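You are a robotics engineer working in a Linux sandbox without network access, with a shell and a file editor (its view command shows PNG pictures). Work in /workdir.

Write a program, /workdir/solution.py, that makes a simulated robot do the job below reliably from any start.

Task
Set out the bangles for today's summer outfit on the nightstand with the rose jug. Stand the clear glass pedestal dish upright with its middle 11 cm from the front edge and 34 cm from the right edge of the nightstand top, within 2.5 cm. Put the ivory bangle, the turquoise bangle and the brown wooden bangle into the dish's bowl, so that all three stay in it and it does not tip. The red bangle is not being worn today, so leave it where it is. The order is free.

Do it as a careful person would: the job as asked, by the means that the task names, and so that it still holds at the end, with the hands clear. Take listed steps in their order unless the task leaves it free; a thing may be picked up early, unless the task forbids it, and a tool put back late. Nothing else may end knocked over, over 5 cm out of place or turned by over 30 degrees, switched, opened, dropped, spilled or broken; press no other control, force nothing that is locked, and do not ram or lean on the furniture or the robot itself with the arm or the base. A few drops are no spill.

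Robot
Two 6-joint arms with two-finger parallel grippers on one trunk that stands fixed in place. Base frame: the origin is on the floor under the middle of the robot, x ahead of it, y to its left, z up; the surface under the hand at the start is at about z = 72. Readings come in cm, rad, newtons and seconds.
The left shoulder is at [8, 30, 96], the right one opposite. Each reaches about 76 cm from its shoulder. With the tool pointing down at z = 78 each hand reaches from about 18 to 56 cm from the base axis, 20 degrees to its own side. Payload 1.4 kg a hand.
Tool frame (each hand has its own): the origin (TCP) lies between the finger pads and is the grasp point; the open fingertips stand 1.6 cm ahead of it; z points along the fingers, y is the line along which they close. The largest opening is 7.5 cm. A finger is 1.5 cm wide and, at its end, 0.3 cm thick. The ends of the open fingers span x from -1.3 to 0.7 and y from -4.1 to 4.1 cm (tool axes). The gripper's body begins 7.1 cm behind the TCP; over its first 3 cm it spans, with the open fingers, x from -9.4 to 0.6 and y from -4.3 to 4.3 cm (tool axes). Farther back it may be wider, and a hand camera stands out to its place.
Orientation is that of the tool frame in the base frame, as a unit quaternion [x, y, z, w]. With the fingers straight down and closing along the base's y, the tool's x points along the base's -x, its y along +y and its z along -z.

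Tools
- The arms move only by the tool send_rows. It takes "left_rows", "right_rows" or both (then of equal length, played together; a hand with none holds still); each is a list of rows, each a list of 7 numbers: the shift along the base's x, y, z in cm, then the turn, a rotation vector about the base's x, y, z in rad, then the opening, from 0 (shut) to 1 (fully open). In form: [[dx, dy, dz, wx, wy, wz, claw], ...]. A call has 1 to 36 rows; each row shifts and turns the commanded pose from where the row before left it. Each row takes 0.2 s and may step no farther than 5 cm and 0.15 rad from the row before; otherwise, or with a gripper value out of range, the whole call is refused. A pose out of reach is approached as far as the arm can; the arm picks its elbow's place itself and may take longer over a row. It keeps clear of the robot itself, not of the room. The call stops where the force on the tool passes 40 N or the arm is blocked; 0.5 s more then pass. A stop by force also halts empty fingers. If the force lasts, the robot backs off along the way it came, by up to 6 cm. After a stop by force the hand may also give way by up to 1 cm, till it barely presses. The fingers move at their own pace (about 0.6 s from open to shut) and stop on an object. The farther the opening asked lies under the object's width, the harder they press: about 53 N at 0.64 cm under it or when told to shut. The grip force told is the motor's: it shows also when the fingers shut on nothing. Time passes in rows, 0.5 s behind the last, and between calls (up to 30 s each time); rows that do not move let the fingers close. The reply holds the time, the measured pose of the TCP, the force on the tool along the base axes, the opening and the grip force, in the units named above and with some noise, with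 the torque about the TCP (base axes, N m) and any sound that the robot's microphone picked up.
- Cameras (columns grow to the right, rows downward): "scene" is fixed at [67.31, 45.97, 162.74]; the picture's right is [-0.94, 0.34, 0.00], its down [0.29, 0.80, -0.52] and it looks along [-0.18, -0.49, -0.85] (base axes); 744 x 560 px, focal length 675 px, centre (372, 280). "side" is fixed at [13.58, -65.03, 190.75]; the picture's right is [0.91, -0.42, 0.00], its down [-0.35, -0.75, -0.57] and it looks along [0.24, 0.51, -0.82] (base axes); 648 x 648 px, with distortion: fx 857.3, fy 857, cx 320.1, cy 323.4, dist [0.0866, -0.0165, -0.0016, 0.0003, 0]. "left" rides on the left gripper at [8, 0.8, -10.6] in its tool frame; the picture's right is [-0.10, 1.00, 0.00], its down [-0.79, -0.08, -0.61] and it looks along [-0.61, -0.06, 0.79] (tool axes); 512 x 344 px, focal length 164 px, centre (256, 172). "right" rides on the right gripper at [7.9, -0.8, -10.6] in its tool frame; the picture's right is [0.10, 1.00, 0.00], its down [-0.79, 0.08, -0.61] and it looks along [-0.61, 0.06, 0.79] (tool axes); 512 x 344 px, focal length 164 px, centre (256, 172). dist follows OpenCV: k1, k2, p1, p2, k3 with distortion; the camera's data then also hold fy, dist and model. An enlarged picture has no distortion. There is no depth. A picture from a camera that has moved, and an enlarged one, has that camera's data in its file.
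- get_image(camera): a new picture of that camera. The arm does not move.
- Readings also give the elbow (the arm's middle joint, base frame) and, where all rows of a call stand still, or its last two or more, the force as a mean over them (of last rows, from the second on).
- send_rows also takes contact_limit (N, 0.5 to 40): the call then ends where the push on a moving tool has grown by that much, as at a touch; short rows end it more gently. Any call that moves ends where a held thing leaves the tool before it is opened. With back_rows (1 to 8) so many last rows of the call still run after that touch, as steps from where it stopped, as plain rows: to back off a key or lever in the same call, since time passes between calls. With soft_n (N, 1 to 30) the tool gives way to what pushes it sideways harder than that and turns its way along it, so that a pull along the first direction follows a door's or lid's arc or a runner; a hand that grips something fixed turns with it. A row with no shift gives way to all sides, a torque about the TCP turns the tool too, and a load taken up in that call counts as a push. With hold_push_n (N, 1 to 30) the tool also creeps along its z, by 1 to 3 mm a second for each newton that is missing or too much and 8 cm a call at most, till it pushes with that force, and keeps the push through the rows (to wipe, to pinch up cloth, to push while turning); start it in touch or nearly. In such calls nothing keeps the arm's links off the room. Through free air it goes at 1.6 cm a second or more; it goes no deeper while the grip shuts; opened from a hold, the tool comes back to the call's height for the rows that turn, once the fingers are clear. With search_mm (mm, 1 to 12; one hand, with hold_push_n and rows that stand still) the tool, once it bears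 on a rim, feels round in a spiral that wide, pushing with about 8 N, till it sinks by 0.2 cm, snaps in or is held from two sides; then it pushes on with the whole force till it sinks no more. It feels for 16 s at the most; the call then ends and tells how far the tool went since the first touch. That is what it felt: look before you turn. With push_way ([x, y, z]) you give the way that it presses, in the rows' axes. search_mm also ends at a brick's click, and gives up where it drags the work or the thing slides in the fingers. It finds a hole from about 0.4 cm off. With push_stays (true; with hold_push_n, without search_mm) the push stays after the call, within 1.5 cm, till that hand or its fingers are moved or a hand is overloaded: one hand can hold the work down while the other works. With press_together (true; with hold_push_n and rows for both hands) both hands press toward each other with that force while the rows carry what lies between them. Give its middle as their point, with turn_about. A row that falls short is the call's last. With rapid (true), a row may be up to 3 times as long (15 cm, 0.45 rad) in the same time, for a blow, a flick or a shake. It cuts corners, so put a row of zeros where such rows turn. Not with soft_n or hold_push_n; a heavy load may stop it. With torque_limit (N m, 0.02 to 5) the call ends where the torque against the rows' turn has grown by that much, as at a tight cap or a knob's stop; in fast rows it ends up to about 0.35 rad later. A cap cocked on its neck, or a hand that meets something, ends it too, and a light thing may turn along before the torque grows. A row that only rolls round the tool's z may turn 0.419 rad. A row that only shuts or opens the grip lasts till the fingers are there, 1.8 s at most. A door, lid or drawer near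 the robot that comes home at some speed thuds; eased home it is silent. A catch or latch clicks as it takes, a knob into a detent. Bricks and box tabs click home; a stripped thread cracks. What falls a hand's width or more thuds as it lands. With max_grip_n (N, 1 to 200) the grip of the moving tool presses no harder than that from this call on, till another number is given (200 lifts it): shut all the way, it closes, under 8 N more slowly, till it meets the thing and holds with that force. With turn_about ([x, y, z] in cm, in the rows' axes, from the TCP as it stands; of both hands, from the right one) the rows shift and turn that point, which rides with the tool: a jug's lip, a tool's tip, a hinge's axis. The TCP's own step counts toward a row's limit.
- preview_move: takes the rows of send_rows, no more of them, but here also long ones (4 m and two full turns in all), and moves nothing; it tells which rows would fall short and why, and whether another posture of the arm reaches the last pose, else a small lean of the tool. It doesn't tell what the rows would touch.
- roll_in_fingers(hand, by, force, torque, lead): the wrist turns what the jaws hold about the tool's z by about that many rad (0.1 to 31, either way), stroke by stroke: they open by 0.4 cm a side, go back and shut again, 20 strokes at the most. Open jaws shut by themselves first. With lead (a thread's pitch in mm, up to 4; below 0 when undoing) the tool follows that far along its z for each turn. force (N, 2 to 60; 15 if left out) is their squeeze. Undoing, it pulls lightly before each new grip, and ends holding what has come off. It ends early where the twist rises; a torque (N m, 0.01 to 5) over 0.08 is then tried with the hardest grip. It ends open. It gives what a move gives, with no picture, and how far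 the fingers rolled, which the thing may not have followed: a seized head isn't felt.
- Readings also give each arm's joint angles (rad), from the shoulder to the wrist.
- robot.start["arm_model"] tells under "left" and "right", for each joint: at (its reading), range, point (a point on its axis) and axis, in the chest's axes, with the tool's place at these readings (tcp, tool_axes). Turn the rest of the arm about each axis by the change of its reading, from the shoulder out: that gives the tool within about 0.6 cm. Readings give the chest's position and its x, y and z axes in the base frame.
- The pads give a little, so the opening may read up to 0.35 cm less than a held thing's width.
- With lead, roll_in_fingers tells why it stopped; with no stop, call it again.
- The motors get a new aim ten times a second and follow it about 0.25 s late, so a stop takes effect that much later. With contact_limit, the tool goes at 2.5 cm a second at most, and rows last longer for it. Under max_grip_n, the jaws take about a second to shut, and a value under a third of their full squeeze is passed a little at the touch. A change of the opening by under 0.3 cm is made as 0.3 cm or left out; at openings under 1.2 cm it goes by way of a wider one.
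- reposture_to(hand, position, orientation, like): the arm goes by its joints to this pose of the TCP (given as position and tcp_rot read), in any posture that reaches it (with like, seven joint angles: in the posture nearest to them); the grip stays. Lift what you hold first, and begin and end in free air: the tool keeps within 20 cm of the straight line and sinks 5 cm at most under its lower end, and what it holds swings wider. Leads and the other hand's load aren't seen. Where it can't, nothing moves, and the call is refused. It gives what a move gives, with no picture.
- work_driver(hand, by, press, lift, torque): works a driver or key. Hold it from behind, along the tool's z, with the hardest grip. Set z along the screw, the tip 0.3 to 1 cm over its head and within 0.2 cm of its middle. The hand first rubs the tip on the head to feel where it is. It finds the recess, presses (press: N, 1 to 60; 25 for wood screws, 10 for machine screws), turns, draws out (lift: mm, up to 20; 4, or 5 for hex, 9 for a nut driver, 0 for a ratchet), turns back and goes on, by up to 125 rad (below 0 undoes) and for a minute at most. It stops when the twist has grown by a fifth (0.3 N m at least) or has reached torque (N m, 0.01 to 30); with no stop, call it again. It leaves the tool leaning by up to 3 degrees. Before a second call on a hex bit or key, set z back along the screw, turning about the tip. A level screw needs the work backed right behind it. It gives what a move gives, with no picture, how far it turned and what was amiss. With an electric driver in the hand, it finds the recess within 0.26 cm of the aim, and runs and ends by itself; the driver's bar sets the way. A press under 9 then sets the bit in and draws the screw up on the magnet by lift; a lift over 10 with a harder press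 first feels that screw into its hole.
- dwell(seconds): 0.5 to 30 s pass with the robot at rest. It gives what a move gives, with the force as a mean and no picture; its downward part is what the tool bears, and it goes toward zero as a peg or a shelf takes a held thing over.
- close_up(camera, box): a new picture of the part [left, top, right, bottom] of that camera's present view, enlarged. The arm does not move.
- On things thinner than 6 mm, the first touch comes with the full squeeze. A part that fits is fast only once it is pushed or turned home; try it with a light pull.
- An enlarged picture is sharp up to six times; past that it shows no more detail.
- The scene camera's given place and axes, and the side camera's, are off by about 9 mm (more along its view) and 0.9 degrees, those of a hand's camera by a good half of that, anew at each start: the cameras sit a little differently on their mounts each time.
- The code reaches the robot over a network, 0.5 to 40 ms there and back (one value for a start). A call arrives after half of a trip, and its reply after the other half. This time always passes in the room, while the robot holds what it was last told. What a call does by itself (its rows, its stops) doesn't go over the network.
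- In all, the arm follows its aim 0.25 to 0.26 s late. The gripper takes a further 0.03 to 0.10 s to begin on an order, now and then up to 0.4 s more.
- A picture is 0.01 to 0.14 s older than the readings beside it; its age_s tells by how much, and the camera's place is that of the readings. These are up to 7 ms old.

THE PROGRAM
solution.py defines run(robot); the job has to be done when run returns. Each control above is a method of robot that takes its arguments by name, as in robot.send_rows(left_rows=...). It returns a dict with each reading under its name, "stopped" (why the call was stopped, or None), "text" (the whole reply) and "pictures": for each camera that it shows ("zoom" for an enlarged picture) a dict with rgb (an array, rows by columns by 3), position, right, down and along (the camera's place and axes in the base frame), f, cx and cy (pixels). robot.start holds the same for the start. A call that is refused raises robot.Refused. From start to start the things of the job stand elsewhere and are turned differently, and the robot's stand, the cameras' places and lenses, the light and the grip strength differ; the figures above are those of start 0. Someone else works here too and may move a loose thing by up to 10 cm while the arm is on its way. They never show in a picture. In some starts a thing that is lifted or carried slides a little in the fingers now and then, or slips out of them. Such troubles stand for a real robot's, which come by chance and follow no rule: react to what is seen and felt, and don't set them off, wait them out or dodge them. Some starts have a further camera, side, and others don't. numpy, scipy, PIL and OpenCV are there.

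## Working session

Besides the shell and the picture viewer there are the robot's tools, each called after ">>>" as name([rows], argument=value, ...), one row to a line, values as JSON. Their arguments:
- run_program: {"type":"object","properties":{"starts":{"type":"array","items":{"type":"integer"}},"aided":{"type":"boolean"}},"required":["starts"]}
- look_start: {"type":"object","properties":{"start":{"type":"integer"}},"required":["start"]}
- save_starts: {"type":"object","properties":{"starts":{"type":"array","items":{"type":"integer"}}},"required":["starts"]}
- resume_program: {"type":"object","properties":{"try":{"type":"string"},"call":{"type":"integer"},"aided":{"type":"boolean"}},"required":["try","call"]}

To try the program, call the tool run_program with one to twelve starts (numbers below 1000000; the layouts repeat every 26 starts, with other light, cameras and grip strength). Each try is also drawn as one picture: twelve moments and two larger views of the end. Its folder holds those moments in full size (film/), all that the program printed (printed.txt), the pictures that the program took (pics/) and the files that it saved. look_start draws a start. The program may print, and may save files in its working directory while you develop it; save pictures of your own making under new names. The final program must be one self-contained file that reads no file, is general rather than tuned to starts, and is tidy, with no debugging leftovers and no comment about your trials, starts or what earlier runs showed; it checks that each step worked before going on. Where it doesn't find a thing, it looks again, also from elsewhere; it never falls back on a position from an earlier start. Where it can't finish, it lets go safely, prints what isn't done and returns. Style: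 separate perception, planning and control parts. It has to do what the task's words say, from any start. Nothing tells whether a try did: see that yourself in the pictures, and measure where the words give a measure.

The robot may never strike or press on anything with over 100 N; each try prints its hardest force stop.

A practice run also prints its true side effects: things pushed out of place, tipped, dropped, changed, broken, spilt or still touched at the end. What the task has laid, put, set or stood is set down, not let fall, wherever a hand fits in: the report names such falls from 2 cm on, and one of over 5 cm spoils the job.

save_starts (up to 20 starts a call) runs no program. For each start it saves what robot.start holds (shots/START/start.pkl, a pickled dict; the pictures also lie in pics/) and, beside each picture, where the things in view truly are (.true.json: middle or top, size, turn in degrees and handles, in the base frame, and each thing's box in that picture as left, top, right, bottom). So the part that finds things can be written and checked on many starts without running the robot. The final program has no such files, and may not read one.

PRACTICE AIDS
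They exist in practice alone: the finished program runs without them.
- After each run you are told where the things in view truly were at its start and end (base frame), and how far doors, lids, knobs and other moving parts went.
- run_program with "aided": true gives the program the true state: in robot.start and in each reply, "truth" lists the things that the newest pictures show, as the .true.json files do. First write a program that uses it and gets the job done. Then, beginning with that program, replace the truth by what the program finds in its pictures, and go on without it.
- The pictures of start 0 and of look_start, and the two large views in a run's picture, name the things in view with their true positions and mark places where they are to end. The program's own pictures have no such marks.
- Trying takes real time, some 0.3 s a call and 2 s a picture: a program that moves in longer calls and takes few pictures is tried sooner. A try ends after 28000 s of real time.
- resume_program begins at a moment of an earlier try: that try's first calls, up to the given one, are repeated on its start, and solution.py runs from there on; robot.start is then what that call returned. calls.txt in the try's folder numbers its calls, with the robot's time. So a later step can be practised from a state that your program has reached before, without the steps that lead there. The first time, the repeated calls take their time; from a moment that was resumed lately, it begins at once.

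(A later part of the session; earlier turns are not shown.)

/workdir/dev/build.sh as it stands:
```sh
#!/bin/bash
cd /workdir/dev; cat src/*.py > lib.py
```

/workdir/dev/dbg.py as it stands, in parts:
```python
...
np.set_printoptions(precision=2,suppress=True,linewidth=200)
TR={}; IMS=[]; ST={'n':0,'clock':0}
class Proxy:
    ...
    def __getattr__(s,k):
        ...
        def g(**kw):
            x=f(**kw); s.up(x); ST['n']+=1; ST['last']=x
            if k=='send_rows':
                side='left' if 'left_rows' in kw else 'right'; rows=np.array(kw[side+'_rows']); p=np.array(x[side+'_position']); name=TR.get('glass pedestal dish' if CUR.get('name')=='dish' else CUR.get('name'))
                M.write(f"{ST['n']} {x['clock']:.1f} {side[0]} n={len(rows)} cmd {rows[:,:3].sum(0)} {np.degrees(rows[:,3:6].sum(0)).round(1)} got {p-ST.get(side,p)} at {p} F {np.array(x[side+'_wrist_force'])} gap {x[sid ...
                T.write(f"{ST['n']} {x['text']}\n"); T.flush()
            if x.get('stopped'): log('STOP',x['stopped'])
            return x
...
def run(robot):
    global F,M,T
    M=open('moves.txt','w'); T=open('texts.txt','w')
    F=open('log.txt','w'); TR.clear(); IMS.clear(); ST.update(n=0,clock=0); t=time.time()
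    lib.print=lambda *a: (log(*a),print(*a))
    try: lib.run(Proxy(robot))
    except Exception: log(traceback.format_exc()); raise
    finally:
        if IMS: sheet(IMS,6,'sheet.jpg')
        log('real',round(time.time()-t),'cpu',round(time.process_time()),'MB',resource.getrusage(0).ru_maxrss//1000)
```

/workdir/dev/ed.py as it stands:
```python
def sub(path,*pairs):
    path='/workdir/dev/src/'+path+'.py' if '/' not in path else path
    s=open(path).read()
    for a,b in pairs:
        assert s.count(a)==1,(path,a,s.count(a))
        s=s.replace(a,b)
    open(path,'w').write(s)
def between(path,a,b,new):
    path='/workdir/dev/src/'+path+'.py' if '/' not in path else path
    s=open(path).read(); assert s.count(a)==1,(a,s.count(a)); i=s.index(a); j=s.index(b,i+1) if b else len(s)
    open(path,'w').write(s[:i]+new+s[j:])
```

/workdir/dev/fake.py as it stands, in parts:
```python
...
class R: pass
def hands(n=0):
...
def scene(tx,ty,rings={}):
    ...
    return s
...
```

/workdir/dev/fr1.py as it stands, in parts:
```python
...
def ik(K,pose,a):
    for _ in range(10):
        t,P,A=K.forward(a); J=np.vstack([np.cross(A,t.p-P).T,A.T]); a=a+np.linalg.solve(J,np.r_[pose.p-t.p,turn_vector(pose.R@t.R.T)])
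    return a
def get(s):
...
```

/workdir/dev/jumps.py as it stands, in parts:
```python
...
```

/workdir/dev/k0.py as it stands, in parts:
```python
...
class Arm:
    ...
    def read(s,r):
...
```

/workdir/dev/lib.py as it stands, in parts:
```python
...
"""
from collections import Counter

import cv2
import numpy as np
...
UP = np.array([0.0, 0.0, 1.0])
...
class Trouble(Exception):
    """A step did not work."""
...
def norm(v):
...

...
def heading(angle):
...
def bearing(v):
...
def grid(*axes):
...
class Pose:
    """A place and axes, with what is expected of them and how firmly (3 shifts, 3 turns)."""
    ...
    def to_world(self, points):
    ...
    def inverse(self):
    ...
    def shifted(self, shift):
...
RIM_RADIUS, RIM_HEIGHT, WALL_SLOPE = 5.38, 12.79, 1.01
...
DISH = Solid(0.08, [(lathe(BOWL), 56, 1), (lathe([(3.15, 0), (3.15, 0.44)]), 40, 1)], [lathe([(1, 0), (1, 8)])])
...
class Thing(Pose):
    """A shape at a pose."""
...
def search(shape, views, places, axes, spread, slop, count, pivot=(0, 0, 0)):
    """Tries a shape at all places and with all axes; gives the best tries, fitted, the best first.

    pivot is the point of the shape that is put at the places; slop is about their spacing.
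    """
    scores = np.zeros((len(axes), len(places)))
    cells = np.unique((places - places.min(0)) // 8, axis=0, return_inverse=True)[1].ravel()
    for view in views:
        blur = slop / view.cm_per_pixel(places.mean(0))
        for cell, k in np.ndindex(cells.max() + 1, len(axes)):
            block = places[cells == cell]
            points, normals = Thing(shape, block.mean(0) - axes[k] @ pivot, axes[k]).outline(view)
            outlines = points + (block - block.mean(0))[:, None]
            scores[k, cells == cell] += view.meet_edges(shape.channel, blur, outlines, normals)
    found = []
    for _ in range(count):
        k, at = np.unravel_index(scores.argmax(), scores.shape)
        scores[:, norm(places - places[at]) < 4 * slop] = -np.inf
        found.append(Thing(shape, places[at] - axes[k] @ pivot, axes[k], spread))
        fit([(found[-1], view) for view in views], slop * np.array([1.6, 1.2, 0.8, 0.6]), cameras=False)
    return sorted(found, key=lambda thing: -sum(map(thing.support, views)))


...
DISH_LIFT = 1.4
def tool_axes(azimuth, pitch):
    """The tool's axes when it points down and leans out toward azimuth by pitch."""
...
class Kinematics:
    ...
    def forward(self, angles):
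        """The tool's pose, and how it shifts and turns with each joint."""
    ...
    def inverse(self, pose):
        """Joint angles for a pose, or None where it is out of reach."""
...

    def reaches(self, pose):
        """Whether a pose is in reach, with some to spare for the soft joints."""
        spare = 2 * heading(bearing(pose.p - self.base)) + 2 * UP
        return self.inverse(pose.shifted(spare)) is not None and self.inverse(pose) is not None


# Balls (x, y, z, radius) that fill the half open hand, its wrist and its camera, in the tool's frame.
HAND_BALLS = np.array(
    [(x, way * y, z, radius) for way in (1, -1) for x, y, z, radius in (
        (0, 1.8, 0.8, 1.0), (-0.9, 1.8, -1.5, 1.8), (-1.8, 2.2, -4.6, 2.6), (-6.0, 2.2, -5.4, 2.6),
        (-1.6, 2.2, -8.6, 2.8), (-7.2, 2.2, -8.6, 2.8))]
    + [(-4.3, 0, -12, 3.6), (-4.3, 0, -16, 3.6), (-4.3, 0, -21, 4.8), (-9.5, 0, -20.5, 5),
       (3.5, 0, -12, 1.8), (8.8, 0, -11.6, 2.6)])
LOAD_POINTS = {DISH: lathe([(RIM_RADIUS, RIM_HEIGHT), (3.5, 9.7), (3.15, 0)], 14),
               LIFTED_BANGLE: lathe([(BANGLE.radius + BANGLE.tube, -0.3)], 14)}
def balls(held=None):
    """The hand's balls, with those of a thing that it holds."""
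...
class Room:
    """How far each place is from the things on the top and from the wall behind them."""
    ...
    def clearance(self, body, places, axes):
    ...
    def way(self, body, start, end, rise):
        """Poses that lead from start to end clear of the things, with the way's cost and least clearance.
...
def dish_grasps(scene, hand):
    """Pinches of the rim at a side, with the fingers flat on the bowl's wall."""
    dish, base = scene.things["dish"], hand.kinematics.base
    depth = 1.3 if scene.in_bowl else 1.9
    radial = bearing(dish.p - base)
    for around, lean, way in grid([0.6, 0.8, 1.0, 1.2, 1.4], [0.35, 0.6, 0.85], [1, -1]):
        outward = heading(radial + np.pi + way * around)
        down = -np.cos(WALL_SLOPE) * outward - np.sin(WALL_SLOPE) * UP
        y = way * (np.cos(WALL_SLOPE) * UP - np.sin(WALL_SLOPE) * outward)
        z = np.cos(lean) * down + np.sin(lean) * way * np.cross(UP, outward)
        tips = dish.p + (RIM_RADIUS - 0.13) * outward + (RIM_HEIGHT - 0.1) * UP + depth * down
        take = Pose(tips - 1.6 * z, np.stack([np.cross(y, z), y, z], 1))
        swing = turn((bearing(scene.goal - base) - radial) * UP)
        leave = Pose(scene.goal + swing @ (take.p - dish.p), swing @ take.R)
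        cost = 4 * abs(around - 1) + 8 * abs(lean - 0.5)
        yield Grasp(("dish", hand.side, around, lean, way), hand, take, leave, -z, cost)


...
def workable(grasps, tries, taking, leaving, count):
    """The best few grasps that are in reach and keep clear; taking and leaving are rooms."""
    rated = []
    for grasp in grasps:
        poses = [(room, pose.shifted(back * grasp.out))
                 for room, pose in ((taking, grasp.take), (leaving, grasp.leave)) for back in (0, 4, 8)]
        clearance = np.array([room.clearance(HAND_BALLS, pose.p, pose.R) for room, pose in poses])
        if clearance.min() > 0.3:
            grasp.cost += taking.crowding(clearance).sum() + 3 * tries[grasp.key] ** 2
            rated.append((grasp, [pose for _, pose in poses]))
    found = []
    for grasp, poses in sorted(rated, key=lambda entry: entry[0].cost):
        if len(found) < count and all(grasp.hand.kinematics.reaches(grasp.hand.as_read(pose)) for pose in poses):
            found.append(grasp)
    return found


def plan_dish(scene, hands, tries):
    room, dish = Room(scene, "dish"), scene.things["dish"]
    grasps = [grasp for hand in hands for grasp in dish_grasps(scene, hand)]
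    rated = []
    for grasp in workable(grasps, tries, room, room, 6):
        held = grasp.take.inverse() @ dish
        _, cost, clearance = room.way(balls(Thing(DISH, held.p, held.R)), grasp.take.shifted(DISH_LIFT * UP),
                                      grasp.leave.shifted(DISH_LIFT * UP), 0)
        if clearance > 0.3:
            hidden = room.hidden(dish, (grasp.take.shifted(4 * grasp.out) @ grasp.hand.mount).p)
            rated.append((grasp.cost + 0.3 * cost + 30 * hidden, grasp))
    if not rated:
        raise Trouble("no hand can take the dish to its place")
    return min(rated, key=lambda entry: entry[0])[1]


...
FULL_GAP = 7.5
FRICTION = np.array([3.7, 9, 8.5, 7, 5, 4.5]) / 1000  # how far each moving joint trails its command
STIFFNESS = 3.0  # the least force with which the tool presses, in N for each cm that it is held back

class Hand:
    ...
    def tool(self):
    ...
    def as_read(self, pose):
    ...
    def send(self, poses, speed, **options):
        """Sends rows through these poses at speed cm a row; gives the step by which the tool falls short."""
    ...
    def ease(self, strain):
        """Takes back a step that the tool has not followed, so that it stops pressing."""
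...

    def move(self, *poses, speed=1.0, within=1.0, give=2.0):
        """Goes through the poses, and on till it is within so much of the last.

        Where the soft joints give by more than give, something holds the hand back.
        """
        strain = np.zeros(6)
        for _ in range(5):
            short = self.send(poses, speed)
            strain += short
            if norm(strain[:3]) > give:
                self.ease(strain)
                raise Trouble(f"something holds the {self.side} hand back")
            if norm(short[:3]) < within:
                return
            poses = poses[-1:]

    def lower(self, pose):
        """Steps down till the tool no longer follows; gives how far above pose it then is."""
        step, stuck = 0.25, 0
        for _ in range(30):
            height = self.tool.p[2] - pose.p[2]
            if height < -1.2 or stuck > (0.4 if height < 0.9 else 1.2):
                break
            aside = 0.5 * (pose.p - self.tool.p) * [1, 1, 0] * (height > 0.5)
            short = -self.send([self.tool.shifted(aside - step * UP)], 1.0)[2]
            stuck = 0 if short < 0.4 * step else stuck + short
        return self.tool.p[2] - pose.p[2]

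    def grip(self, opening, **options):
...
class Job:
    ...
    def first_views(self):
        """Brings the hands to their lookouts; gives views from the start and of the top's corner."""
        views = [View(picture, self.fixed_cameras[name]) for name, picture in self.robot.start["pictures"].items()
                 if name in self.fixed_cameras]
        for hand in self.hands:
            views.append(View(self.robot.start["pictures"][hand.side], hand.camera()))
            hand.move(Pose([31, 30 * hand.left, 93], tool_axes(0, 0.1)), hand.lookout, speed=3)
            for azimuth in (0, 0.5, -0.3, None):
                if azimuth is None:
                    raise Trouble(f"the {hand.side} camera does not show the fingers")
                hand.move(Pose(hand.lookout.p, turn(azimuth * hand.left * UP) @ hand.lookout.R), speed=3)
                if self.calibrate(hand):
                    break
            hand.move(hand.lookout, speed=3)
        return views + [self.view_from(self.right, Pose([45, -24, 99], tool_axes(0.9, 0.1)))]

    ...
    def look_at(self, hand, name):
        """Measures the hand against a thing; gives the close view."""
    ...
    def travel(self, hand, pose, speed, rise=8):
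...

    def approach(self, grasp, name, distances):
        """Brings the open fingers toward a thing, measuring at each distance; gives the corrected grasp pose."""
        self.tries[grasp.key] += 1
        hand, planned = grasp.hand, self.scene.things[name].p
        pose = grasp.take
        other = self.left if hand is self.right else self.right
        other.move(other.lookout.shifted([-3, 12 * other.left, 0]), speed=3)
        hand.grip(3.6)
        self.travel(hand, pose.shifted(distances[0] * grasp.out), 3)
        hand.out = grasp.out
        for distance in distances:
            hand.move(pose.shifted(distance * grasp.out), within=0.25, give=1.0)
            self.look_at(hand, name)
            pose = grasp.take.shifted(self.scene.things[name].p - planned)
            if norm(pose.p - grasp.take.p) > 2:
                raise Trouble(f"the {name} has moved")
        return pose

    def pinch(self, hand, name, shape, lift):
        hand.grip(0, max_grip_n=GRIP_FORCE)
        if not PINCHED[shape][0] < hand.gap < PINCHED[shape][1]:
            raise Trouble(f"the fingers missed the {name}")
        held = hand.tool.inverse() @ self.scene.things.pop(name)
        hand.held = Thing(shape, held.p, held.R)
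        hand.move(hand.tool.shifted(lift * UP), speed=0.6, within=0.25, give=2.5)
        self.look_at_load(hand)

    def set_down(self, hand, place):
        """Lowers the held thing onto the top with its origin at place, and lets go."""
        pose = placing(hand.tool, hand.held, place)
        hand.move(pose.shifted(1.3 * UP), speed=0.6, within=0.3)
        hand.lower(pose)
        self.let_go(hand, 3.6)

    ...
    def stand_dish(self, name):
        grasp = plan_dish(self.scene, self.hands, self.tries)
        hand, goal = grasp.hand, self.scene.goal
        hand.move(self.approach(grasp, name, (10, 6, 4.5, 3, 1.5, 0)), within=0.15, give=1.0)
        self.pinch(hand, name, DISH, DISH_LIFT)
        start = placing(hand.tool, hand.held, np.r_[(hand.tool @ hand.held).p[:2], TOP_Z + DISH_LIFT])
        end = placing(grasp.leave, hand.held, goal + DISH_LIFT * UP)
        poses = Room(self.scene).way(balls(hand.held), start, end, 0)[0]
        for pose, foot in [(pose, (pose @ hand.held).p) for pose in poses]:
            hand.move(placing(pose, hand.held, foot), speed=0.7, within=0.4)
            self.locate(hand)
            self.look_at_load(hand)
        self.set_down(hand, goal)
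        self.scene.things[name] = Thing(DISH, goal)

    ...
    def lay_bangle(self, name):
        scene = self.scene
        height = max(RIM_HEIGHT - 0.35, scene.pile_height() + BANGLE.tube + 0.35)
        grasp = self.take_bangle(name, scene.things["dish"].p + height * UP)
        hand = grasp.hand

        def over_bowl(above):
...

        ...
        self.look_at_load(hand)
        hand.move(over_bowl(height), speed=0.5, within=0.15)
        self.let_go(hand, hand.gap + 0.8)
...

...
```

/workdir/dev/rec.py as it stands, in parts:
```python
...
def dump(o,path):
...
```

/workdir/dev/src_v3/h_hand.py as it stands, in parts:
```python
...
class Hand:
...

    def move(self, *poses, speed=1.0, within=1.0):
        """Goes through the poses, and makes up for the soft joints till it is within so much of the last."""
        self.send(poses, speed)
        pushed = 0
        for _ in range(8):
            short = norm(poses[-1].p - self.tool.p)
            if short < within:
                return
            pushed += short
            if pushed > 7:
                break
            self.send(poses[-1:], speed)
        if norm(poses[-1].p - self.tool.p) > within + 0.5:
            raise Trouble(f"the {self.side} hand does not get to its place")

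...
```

```bash
cd /workdir/dev; python - <<'E'
from ed import *
sub('h_hand',('Pose([45, -24, 99], tool_axes(0.9, 0.1))','Pose([42, -24, 97], tool_axes(1.2, 0.1))'))
s=open('fr1.py').read()
s=s.replace("t,P,A=K.forward(a); J=np.vstack([np.cross(A,t.p-P).T,A.T]);","t,J=K.forward(a);")
open('fr1.py','w').write(s)
E
./build.sh; python - <<'E'
from fr1 import *
np.set_printoptions(precision=1,linewidth=220)
K,O,qa,qr,q=get(2)
for k in list(range(118,146))+list(range(190,204)):
    J=K.forward(q[k])[1]; tau=J.T@np.r_[np.array(O[k]['F'])/100,O[k]['T']]
    print(k,len(O[k]['rows']),'cmd',1000*(qa[k]-qa[k-1]),'got',1000*(q[k]-q[k-1]),'lag',1000*(qa[k]-q[k]),'tau',tau.round(1))
E
```

```text
118 1 cmd [  0.    1.9   8.1 -10.    0.    0. ] got [ 0.  0.  7. -8.  0.  0.] lag [ 2.5 18.6 -4.  -2.9  9.2  4.7] tau [ 0.1 -0.6 -0.4 -0.  -0.1 -0. ]
119 1 cmd [ 0.  -1.9 -8.1 10.   0.   0. ] got [0. 0. 0. 0. 0. 0.] lag [  2.5  16.6 -12.1   7.1   9.2   4.7] tau [-0.1  0.   0.2  0.1  0.1  0. ]
120 1 cmd [-0.  -1.8 -8.2 10.  -0.  -0. ] got [0. 0. 0. 1. 0. 0.] lag [  2.5  14.8 -20.3  16.1   9.2   4.7] tau [-0.   0.3  0.6  0.3  0.  -0. ]
121 1 cmd [-0.  -1.7 -8.3 10.   0.  -0. ] got [ 0.  0. -5.  9.  1.  0.] lag [  2.5  13.1 -23.5  17.1   8.2   4.7] tau [-0.4  0.4  1.2  0.7  0.1 -0.1]
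122 1 cmd [ 0.  -1.6 -8.3 10.   0.   0. ] got [ 0.  0. -9.  9. -1.  0.] lag [  2.5  11.4 -22.9  18.1   9.2   4.7] tau [-0.7  0.5  1.2  0.7  0.3 -0.1]
123 1 cmd [-0.  -1.6 -8.4 10.   0.  -0. ] got [ 0.  0. -7. 10.  1.  0.] lag [  2.5   9.9 -24.3  18.1   8.2   4.7] tau [-0.1  0.7  0.9  0.4  0.1 -0.1]
124 1 cmd [-0.  -1.5 -8.5 10.  -0.  -0. ] got [ 0.  0. -9. 11.  0.  0.] lag [  2.5   8.4 -23.8  17.    8.2   4.7] tau [-0.2  0.6  1.1  0.6  0.  -0. ]
125 1 cmd [ 0.  -1.4 -8.6 10.   0.   0. ] got [ 0.  0. -8.  9.  0.  0.] lag [  2.5   7.  -24.4  18.    8.2   4.7] tau [-0.4  0.9  1.3  0.6  0.1 -0.1]
126 1 cmd [-0.  -1.3 -8.7 10.   0.  -0. ] got [ 0.  0. -9. 10.  0.  0.] lag [  2.5   5.8 -24.1  17.9   8.2   4.7] tau [-0.2  0.2  0.4  0.2  0.  -0. ]
127 1 cmd [-0.  -1.2 -8.8  9.9 -0.  -0. ] got [ 0.  0. -9.  9.  0.  0.] lag [  2.5   4.6 -23.9  18.9   8.2   4.7] tau [-0.3  0.8  1.   0.4  0.1 -0.1]
128 1 cmd [ 0.  -1.1 -8.9  9.9  0.   0. ] got [  0.   0. -10.  12.  -1.   0.] lag [  2.5   3.5 -22.7  16.8   9.2   4.7] tau [ 0.2  0.7  0.9  0.4 -0.1 -0. ]
129 1 cmd [-0.  -1.  -8.9  9.9 -0.  -0. ] got [ 0.  0. -7.  9.  0.  0.] lag [  2.5   2.5 -24.7  17.7   9.2   4.7] tau [-0.5  1.3  2.8  1.6  0.2 -0.1]
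130 1 cmd [-2.8  8.8 -9.1  0.4 -2.  -2. ] got [ 0.  0. -9.  1.  0.  0.] lag [ -0.3  11.3 -24.8  17.1   7.2   2.7] tau [-0.   0.8  1.4  0.7  0.  -0. ]
131 1 cmd [-2.8  8.8 -9.2  0.5 -2.  -1.9] got [ -2.   2. -11.   2.   0.   0.] lag [ -1.1  18.  -23.   15.6   5.2   0.8] tau [ 0.2  0.5  1.5  1.  -0.1  0.1]
132 1 cmd [-2.7  8.8 -9.3  0.5 -2.  -1.9] got [ -2.   9. -10.   2.   0.  -2.] lag [ -1.8  17.8 -22.3  14.1   3.2   0.9] tau [ 0.2  0.5  1.6  1.1 -0.1  0. ]
133 1 cmd [-2.7  8.8 -9.4  0.6 -1.9 -1.9] got [-1.  9. -7.  0.  0.  0.] lag [ -3.5  17.6 -24.6  14.8   1.3  -1. ] tau [ 0.1  1.   2.2  1.3 -0.   0. ]
134 1 cmd [-2.7  8.8 -9.5  0.7 -1.9 -1.9] got [ -2.   7. -10.   0.  -2.   0.] lag [ -4.2  19.4 -24.1  15.5   1.4  -2.8] tau [ 0.1  1.   2.2  1.3 -0.   0.1]
135 1 cmd [-2.6  8.8 -9.6  0.8 -1.9 -1.8] got [-2. 10. -7.  0.  2. -1.] lag [ -4.8  18.2 -26.6  16.3  -2.5  -3.7] tau [-0.1  0.8  2.6  1.8  0.   0. ]
136 1 cmd [-2.6  8.8 -9.6  0.9 -1.9 -1.8] got [-3.  9. -9.  0. -2. -2.] lag [ -4.4  18.  -27.3  17.2  -2.4  -3.5] tau [ 0.4  0.8  1.6  0.9 -0.1  0. ]
137 1 cmd [-2.6  8.8 -9.7  1.  -1.8 -1.8] got [ -2.   9. -11.   2.  -2.  -2.] lag [ -5.   17.8 -26.   16.1  -2.2  -3.3] tau [ 0.6  0.7  1.8  1.1 -0.2  0.1]
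138 1 cmd [-2.5  8.8 -9.8  1.1 -1.8 -1.8] got [ -3.   8. -12.   0.  -2.  -2.] lag [ -4.5  18.6 -23.9  17.2  -2.   -3. ] tau [ 0.5  0.4  1.3  0.9 -0.2  0.1]
139 1 cmd [-2.5  8.8 -9.9  1.1 -1.8 -1.7] got [-4. 11. -9.  0. -1. -1.] lag [ -3.   16.4 -24.8  18.3  -2.8  -3.8] tau [ 0.7  0.8  1.8  1.1 -0.2  0.1]
140 1 cmd [ -2.5   8.8 -10.    1.2  -1.8  -1.7] got [ -3.   8. -12.   1.  -2.  -2.] lag [ -2.4  17.3 -22.8  18.6  -2.6  -3.5] tau [ 0.1  0.3  1.2  0.8 -0.   0.1]
141 1 cmd [ 2.5 -8.8 10.  -1.2  1.8  1.7] got [1. 0. 2. 0. 0. 0.] lag [ -1.    8.4 -14.8  17.3  -0.8  -1.8] tau [ 0.  -0.3 -0.2 -0.1 -0.  -0. ]
142 1 cmd [ 2.5 -8.8  9.9 -1.1  1.8  1.7] got [ 0. -1.  0.  0.  0.  0.] lag [ 1.5  0.6 -4.9 16.2  1.  -0. ] tau [ 0.  -0.6 -1.6 -1.1  0.   0. ]
143 1 cmd [ 2.5 -8.8  9.8 -1.1  1.8  1.8] got [ 4. -4. 12.  0.  0.  2.] lag [ 0.  -4.2 -7.  15.1  2.8 -0.3] tau [ 0.   0.6 -0.7 -0.9 -0.   0. ]
144 1 cmd [ 2.6 -8.8  9.7 -1.   1.8  1.8] got [  0. -10.   9.   0.   0.  -2.] lag [ 2.6 -3.  -6.3 14.2  4.6  3.5] tau [-0.4 -0.1 -1.3 -1.   0.1 -0. ]
145 1 cmd [ 2.6 -8.8  9.6 -0.9  1.9  1.8] got [  0. -11.  10.  -1.   0.   2.] lag [ 5.2 -0.8 -6.6 14.3  6.5  3.3] tau [-0.4 -0.5 -2.3 -1.6  0.1 -0.1]
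190 1 cmd [  8.8  14.4  -2.2  11.4  29.3 -16.1] got [  3.  14.   0.   5.  17. -12.] lag [  5.7  15.2 -12.8   2.5  16.3  -3.6] tau [ 0.1  0.4  1.2  0.8 -0.   0. ]
191 1 cmd [-22.4  10.3  -9.7  -0.7 -26.2  19.5] got [-12.   5.   0.   0.  -7.  10.] lag [ -4.7  20.4 -22.4   1.8  -2.9   5.9] tau [ 0.7 -0.1  0.5  0.4 -0.2 -0. ]
192 7 cmd [ 42.4  13.8 -78.8 -38.   55.2 -75. ] got [ 33.  17. -80. -30.  44. -66.] lag [  4.6  17.2 -21.2  -6.2   8.3  -3. ] tau [-0.3  1.   2.2  1.4  0.1  0. ]
193 2 cmd [ -66.   -72.9  108.6   32.5 -100.6   43.7] got [-61. -55.  91.  14. -94.  37.] lag [-0.4 -0.6 -3.7 12.4  1.7  3.6] tau [ 0.4 -0.6 -1.8 -1.2 -0.1 -0. ]
194 2 cmd [ 38.8  41.6  -3.8 -18.3  44.2  46. ] got [32. 22.  3. -2. 33. 45.] lag [  6.4  19.  -10.4  -4.   12.9   4.7] tau [-0.3 -0.7 -0.3  0.2  0.1 -0.1]
195 1 cmd [ -0.9 -10.6   1.3   0.2 -12.7 -18.2] got [  1.   0.   0.  -1.  -4. -10.] lag [ 4.5  8.4 -9.2 -2.7  4.2 -3.6] tau [-0.3  0.3  0.1 -0.1  0.1 -0. ]
196 1 cmd [-0.9 -0.1 -2.5  2.4 24.5  6.4] got [ 0.  0.  0.  1. 20.  1.] lag [  3.6   8.3 -11.7  -1.4   8.6   1.8] tau [-0.3 -0.7 -1.2 -0.6  0.1 -0.1]
197 2 cmd [ 35.    1.9 -51.8  58.    9.7  39.7] got [ 34.   0. -38.  42.  12.  32.] lag [  4.6  10.2 -25.5  14.6   6.3   9.5] tau [ 0.2  0.5  0.3  0.  -0.   0. ]
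198 1 cmd [-11.   35.6   2.2 -36.4   3.2 -25.8] got [ -4.  28.  -5. -17.   2. -11.] lag [ -2.3  17.9 -18.3  -4.8   7.5  -5.3] tau [0.  0.1 0.8 0.7 0.  0. ]
199 1 cmd [-27.8 -13.1 -57.6  95.  -56.9 -37.8] got [-28.   0. -49.  75. -51. -36.] lag [ -2.1   4.7 -26.9  15.2   1.6  -7.1] tau [ 0.2  0.7  0.3 -0.1 -0.   0. ]
200 1 cmd [   6.9   15.6   77.2 -118.8   37.7   24.7] got [   4.    2.   56. -100.   30.   10.] lag [ 0.7 18.3 -5.7 -3.6  9.3  7.6] tau [ 0.4 -1.2 -1.4 -0.5 -0.2  0. ]
201 1 cmd [  35.1  -28.9  154.2 -194.5   36.8  -10.5] got [  35.  -11.  155. -192.   38.   -3.] lag [ 0.8  0.4 -6.5 -6.1  8.1  0.1] tau [-0.3 -0.7 -2.7 -1.7  0.1 -0. ]
202 4 cmd [ -11.7   24.3 -215.8  263.2  -13.7  -19.1] got [  -9.    4. -196.  239.   -9.  -16.] lag [ -1.9  20.7 -26.3  18.1   3.4  -3. ] tau [ 0.6  0.4  1.6  1.1 -0.2  0.1]
203 5 cmd [ 28.6  41.2  10.3 -38.1  -4.1  85.5] got [ 23.  45.  -3. -17.  -5.  78.] lag [  3.7  16.9 -13.1  -3.    4.3   4.5] tau [-0.3 -0.6 -0.2  0.1  0.1 -0.1]
```

```bash
cd /workdir/dev; python - <<'E'
from ed import *
sub('h_hand',('[3.7, 9, 8.5, 7, 5, 4.5]','[4, 10.5, 9, 9, 5.5, 4.5]'),
('within=0.25, give=2.5)','within=0.3)'),
('hand.move(self.approach(grasp, name, (10, 6, 4.5, 3, 1.5, 0)), within=0.15, give=1.0)','self.approach(grasp, name, (10, 6, 4.5, 3, 1.5, 0))'),
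('hand.move(over_bowl(height), speed=0.5, within=0.15)','hand.move(over_bowl(height), speed=0.5, within=0.25)'))
between('h_hand','    def move(self','    def lower(','''    def move(self, *poses, speed=1.0, within=1.0):
        """Goes through the poses, and makes up for the soft joints till it is within so much of the last."""
        strain = np.zeros(6)
        for _ in range(6):
            short = self.send(poses, speed)
            strain += short
            if norm(short[:3]) < within:
                return
            if norm(strain[:3]) > MOST_SAG:
                self.ease(strain)
                raise Trouble(f"something holds the {self.side} hand back")
            poses = poses[-1:]

''')
sub('h_hand',('STIFFNESS = 3.0','MOST_SAG = 4.5\nSTIFFNESS = 3.0'))
between('h_hand','    def approach(self','    def pinch(','''    def approach(self, grasp, name, distances):
        """Brings the open fingers toward a thing with a look after each step; gives the corrected grasp pose."""
        self.tries[grasp.key] += 1
        hand, planned = grasp.hand, self.scene.things[name].p
        other = self.left if hand is self.right else self.right
        other.move(other.lookout.shifted([-3, 12 * other.left, 0]), speed=3)
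        hand.grip(3.6)
        self.travel(hand, grasp.take.shifted(distances[0] * grasp.out), 3)
        hand.out = grasp.out
        for distance in (*distances[1:], *distances[-1:] * 4):
            self.look_at(hand, name)
            pose = grasp.take.shifted(self.scene.things[name].p - planned)
            if norm(pose.p - grasp.take.p) > 2:
                raise Trouble(f"the {name} has moved")
            if norm(pose.p + distance * grasp.out - hand.tool.p) < 0.3:
                break
            hand.send([pose.shifted(distance * grasp.out)], 1.0)
        if norm(pose.p + distances[-1] * grasp.out - hand.tool.p) > 0.8:
            raise Trouble(f"the {hand.side} hand does not get to the {name}")
        return pose

''')
sub('f_kin',('if clearance.min() > 0.3:','if clearance.min() > 0:'),('        if clearance > 0.3:\n            hidden','        if clearance > -0.5:\n            hidden'))
sub('/workdir/dev/dbg.py',("                T.write(","                ROWS.append(dict(n=ST['n'],side=side,rows=rows,q=x[side+'_joint angles'],p=p,quat=x[side+'_tcp_rot'],gap=x[side+'_finger_gap'],F=x[side+'_wrist_force'],stopped=x['stopped']))\n                T.write("),
("TR={}; IMS=[];","TR={}; IMS=[]; ROWS=[];"),
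("        if IMS: sheet","        pickle.dump(ROWS,open('rows.pkl','wb'))\n        if IMS: sheet"))
E
./build.sh; python -c "import lib, dbg"; cat > p2.py <<'E'
from fake import *
H=hands()
for tx,ty in ((45,-0.5),(50,-5.5),(40,4.5),(50,4.5)):
    print(tx,ty)
    for dx in (3,0,-3,-6,-9):
        row=[]
        for dy in (6,3,0,-3,-6):
            s=scene(tx,ty); d=s.things['dish']; d.p=d.p+[dx,dy,0]
            c=Room(s,'dish').distance(d.to_world(LOAD_POINTS[DISH])).min()
            if c<0.45: row.append('%-28s'%'-'); continue
            try:
                g=plan_dish(s,H,Counter()); room=Room(s,'dish'); held=g.take.inverse()@d
                cl=room.way(balls(Thing(DISH,held.p,held.R)),g.take.shifted(DISH_LIFT*UP),g.leave.shifted(DISH_LIFT*UP),0)[2]
                row.append('%-28s'%('%.1f %s %.1f %.2f %+d w%.1f'%(c,g.key[1][0],*g.key[2:],cl)))
            except Trouble: row.append('%-28s'%('%.1f NONE'%c))
        print('  ',dx,*row)
E
python p2.py
```

```text
45 -0.5
   3 1.6 r 1.0 0.85 +1 w1.0       3.1 r 1.0 0.85 +1 w1.0       3.1 r 0.6 0.60 +1 w2.0       3.1 r 0.6 0.85 +1 w1.4       3.1 r 0.8 0.60 -1 w1.3      
   0 0.6 r 0.8 0.60 +1 w0.2       1.9 r 1.0 0.85 +1 w1.0       2.5 r 0.8 0.85 +1 w1.6       3.1 r 0.6 0.85 +1 w2.8       2.5 r 0.8 0.85 -1 w1.2      
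   -3 -                            -                            0.6 r 0.6 0.60 +1 w0.1       1.8 r 0.6 0.60 -1 w1.5       2.5 r 0.6 0.60 -1 w2.2      
   -6 -                            -                            -                            0.7 r 0.8 0.60 -1 w0.2       2.5 r 1.0 0.60 -1 w2.2      
   -9 -                            -                            -                            0.6 r 1.0 0.60 -1 w0.2       3.3 r 1.0 0.60 -1 w3.0      
50 -5.5
   3 2.0 NONE                     2.6 r 0.8 0.85 +1 w1.8       2.6 r 1.0 0.85 +1 w1.5       2.6 r 0.8 0.85 +1 w1.9       2.6 r 0.6 0.85 +1 w1.0      
   0 -                            1.7 r 1.0 0.85 +1 w1.3       2.4 r 0.6 0.60 +1 w1.7       2.6 r 0.6 0.85 +1 w2.3       2.6 r 0.6 0.60 -1 w2.2      
   -3 -                            -                            -                            1.8 r 0.6 0.60 +1 w1.2       2.2 r 0.6 0.60 -1 w1.8      
   -6 -                            -                            -                            0.8 r 0.6 0.60 +1 w0.1       2.3 r 0.8 0.60 -1 w1.8      
   -9 -                            -                            -                            -                            3.3 r 1.0 0.60 -1 w2.9      
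40 4.5
   3 1.7 r 0.8 0.60 +1 w0.9       2.9 r 0.6 0.60 +1 w1.3       2.9 r 0.6 0.85 +1 w1.9       2.9 r 0.6 0.85 +1 w1.9       2.9 r 0.6 0.35 -1 w1.6      
   0 -                            1.7 r 0.8 0.60 +1 w0.9       2.6 r 0.6 0.85 +1 w1.7       2.9 l 1.4 0.85 +1 w2.6       2.5 l 1.0 0.60 +1 w2.0      
   -3 -                            -                            0.7 l 1.4 0.60 +1 w0.5       2.2 l 1.2 0.60 +1 w1.6       2.3 l 1.0 0.60 +1 w2.0      
   -6 -                            -                            0.5 r 0.6 0.60 +1 w-0.0      1.0 r 0.8 0.60 -1 w0.6       2.3 r 1.0 0.60 -1 w2.0      
   -9 -                            -                            -                            0.8 r 1.0 0.60 -1 w0.6       3.4 r 1.0 0.60 -1 w3.0      
50 4.5
   3 2.0 NONE                     2.6 NONE                     2.6 NONE                     2.6 NONE                     2.6 NONE                    
   0 -                            1.7 NONE                     2.3 r 0.8 0.85 +1 w1.6       2.6 r 0.6 0.85 +1 w2.3       2.4 r 1.0 0.85 -1 w2.1      
   -3 -                            -                            0.7 r 0.6 0.60 +1 w0.6       2.0 r 0.6 0.60 -1 w1.6       2.3 r 0.8 0.60 -1 w2.0      
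   -6 -                            -                            -                            0.8 r 0.8 0.60 -1 w0.5       2.3 r 1.0 0.60 -1 w2.0      
   -9 -                            -                            -                            0.8 r 1.0 0.60 -1 w0.7       3.3 r 1.0 0.60 -1 w2.9      
```

```bash
cd /workdir/dev; python jumps.py '01[2345]*' | cut -c1-200 | head -30; cat > p3.py <<'E'
from fake import *
H=hands(); hand=H[1]
def grasps(scene):
    dish, base = scene.things["dish"], hand.kinematics.base
    radial = bearing(dish.p - base)
    for around, lean, way in grid([0.2,0.4,0.6, 0.8, 1.0, 1.2, 1.4], [0.35, 0.6, 0.85,1.1], [1, -1]):
        outward = heading(radial + np.pi + way * around)
        down = -np.cos(WALL_SLOPE) * outward - np.sin(WALL_SLOPE) * UP
        y = way * (np.cos(WALL_SLOPE) * UP - np.sin(WALL_SLOPE) * outward)
        z = np.cos(lean) * down + np.sin(lean) * way * np.cross(UP, outward)
        tips = dish.p + (RIM_RADIUS - 0.13) * outward + (RIM_HEIGHT - 0.1) * UP + 1.9 * down
        yield (around,lean,way),Pose(tips - 1.6 * z, np.stack([np.cross(y, z), y, z], 1))
s=scene(50,4.5); d=s.things['dish']; d.p=d.p+[3,0,0]; room=Room(s,'dish'); K=hand.kinematics
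for key,P in grasps(s):
    if key[2]<0: continue
    r=heading(bearing(P.p-K.base)); sp=max([x for x in np.arange(-8,9.) if K.inverse(P.shifted(x*r+2*UP)) is not None],default=-99)
    print('%.1f %.2f spare %3d clear %.1f'%(*key[:2],sp,min(room.clearance(HAND_BALLS,P.p-b*P.R[:,2],P.R) for b in (0,4,8))),end=' | ' if key[1]<1 else '\n')
E
python p3.py
```

```text
013_start15 moved [2.7 1.1 0. ]
   79 96.6 r n=1 cmd [-0.28 -0.14 -0.32] got [-0.17 -0.12 -0.33] at [ 52.15 -16.87  87.4 ] F [-1.4 -0.7  2. ] gap 3.6 ([59.6, -15.8, 78.4], 0)
   82 98.5 r n=5 cmd [ 2.53  1.87 -3.14] got [ 2.84  1.7  -2.16] at [ 54.99 -15.17  85.24] F [-4.  -0.8  5.4] gap 3.61 ([62.3, -14.7, 78.4], 0)
   83 99.5 r n=2 cmd [-0.31  0.17 -0.98] got [ 0.45  0.25 -0.03] at [ 55.44 -14.92  85.21] F [-2.6 -1.9  4.5] gap 3.61 ([62.8, -14.6, 78.4], 0)
013_start21 moved [-0.6  3.   0. ]
   31 46.4 r n=1 cmd [-0.23 -0.09 -0.3 ] got [-0.14  0.01 -0.27] at [ 57.17 -14.58  91.38] F [1.5 0.4 1.3] gap 3.59 ([68.0, -11.5, 78.4], 0)
   34 48.4 r n=6 cmd [ 3.8   0.42 -3.45] got [ 3.25  0.51 -3.86] at [ 60.42 -14.07  87.52] F [-8.1 -2.3 -0.7] gap 3.59 ([67.4, -8.5, 78.4], 0)
   35 49.1 r n=1 cmd [ 0.55 -0.09  0.41] got [ 0.63 -0.18  0.51] at [ 61.05 -14.25  88.03] F [-6.2 -0.9 -0.1] gap 3.59 ([67.4, -8.5, 78.4], 0)
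013_start23 moved [-1.2  2.8  0. ]
   88 99.3 r n=1 cmd [-0.23 -0.07 -0.2 ] got [-0.1   0.02 -0.15] at [56.19 -8.49 89.19] F [-3.7 -3.1  0.7] gap 3.57 ([68.0, -6.5, 78.4], 0)
   91 101.4 r n=6 cmd [ 4.68 -0.55 -3.12] got [ 4.34 -0.34 -3.29] at [60.53 -8.83 85.9 ] F [-6.5 -2.3  0.2] gap 3.57 ([66.8, -3.7, 78.4], 0)
   92 102.1 r n=1 cmd [ 0.34 -0.21  0.17] got [ 0.44 -0.13  0.39] at [60.97 -8.96 86.29] F [-5.2 -1.7  1. ] gap 3.57 ([66.8, -3.7, 78.4], 0)
0.2 0.35 spare  -5 clear 1.5 | 0.2 0.60 spare  -4 clear 1.0 | 0.2 0.85 spare  -5 clear -0.9 | 0.2 1.10 spare  -7 clear -2.5
0.4 0.35 spare  -5 clear 2.0 | 0.4 0.60 spare  -3 clear 1.8 | 0.4 0.85 spare  -2 clear 0.9 | 0.4 1.10 spare  -2 clear -1.2
0.6 0.35 spare  -6 clear 1.9 | 0.6 0.60 spare  -3 clear 2.4 | 0.6 0.85 spare  -1 clear 1.8 | 0.6 1.10 spare   1 clear 0.2
0.8 0.35 spare  -8 clear 2.4 | 0.8 0.60 spare  -4 clear 2.3 | 0.8 0.85 spare   0 clear 2.4 | 0.8 1.10 spare   2 clear 0.7
1.0 0.35 spare -99 clear 2.1 | 1.0 0.60 spare  -6 clear 2.0 | 1.0 0.85 spare  -1 clear 2.3 | 1.0 1.10 spare   2 clear 1.9
1.2 0.35 spare -99 clear 1.4 | 1.2 0.60 spare  -8 clear 1.4 | 1.2 0.85 spare  -3 clear 1.0 | 1.2 1.10 spare   1 clear 1.5
1.4 0.35 spare -99 clear -2.0 | 1.4 0.60 spare -99 clear 1.8 | 1.4 0.85 spare  -5 clear 0.3 | 1.4 1.10 spare   0 clear -0.2
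```

```bash
cd /workdir/dev; python - <<'E'
from ed import *
between('f_kin','    def reaches(self','# Balls (x','''    def reaches(self, pose, spare):
        """Whether a pose is in reach, with so much to spare for the soft joints."""
        farther = spare * (heading(bearing(pose.p - self.base)) + UP)
        return self.inverse(pose.shifted(farther)) is not None and self.inverse(pose) is not None


''')
between('f_kin','    found = []\n    for grasp, poses in sorted','def plan_dish','''    rated.sort(key=lambda entry: entry[0].cost)
    found = []
    for spare in (2, 0.5):
        found = found or list(islice((grasp for grasp, poses in rated if all(
            grasp.hand.kinematics.reaches(grasp.hand.as_read(pose), spare) for pose in poses)), count))
    return found


''')
sub('f_kin',('[0.35, 0.6, 0.85], [1, -1]','[0.35, 0.6, 0.85, 1.1], [1, -1]'),('8 * abs(lean - 0.5)','8 * abs(lean - 0.5) + 15 * (lean > 1)'))
sub('a_head',('from collections import Counter\n','from collections import Counter\nfrom itertools import islice\n'))
E
./build.sh; python -c "import lib, dbg"; sed -i 's/((45,-0.5),(50,-5.5),(40,4.5),(50,4.5))/((50,-5.5),(50,4.5))/; s/(3,0,-3,-6,-9)/(5,3,0)/' p2.py; python p2.py
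```

```text
50 -5.5
   5 2.9 NONE                     2.9 r 1.4 1.10 +1 w0.8       2.9 r 1.2 1.10 +1 w1.2       2.9 r 0.8 0.85 +1 w0.6       2.9 r 1.2 1.10 -1 w1.5      
   3 2.0 r 1.2 1.10 +1 w1.1       2.6 r 0.8 0.85 +1 w1.8       2.6 r 1.0 0.85 +1 w1.5       2.6 r 0.8 0.85 +1 w1.9       2.6 r 0.6 0.85 +1 w1.0      
   0 -                            1.7 r 1.0 0.85 +1 w1.3       2.4 r 0.6 0.60 +1 w1.7       2.6 r 0.6 0.85 +1 w2.3       2.6 r 0.6 0.60 -1 w2.2      
50 4.5
   5 2.9 NONE                     2.9 NONE                     2.9 r 1.0 1.10 +1 w1.1       2.9 r 0.8 1.10 +1 w0.2       2.9 r 1.2 1.10 -1 w0.6      
   3 2.0 NONE                     2.6 r 1.0 1.10 +1 w1.2       2.6 r 1.0 1.10 +1 w1.7       2.6 r 0.8 1.10 +1 w1.7       2.6 r 1.2 1.10 -1 w1.4      
   0 -                            1.7 r 1.0 1.10 +1 w1.3       2.3 r 0.8 0.85 +1 w1.6       2.6 r 0.6 0.85 +1 w2.3       2.4 r 1.0 0.85 -1 w2.1      
```

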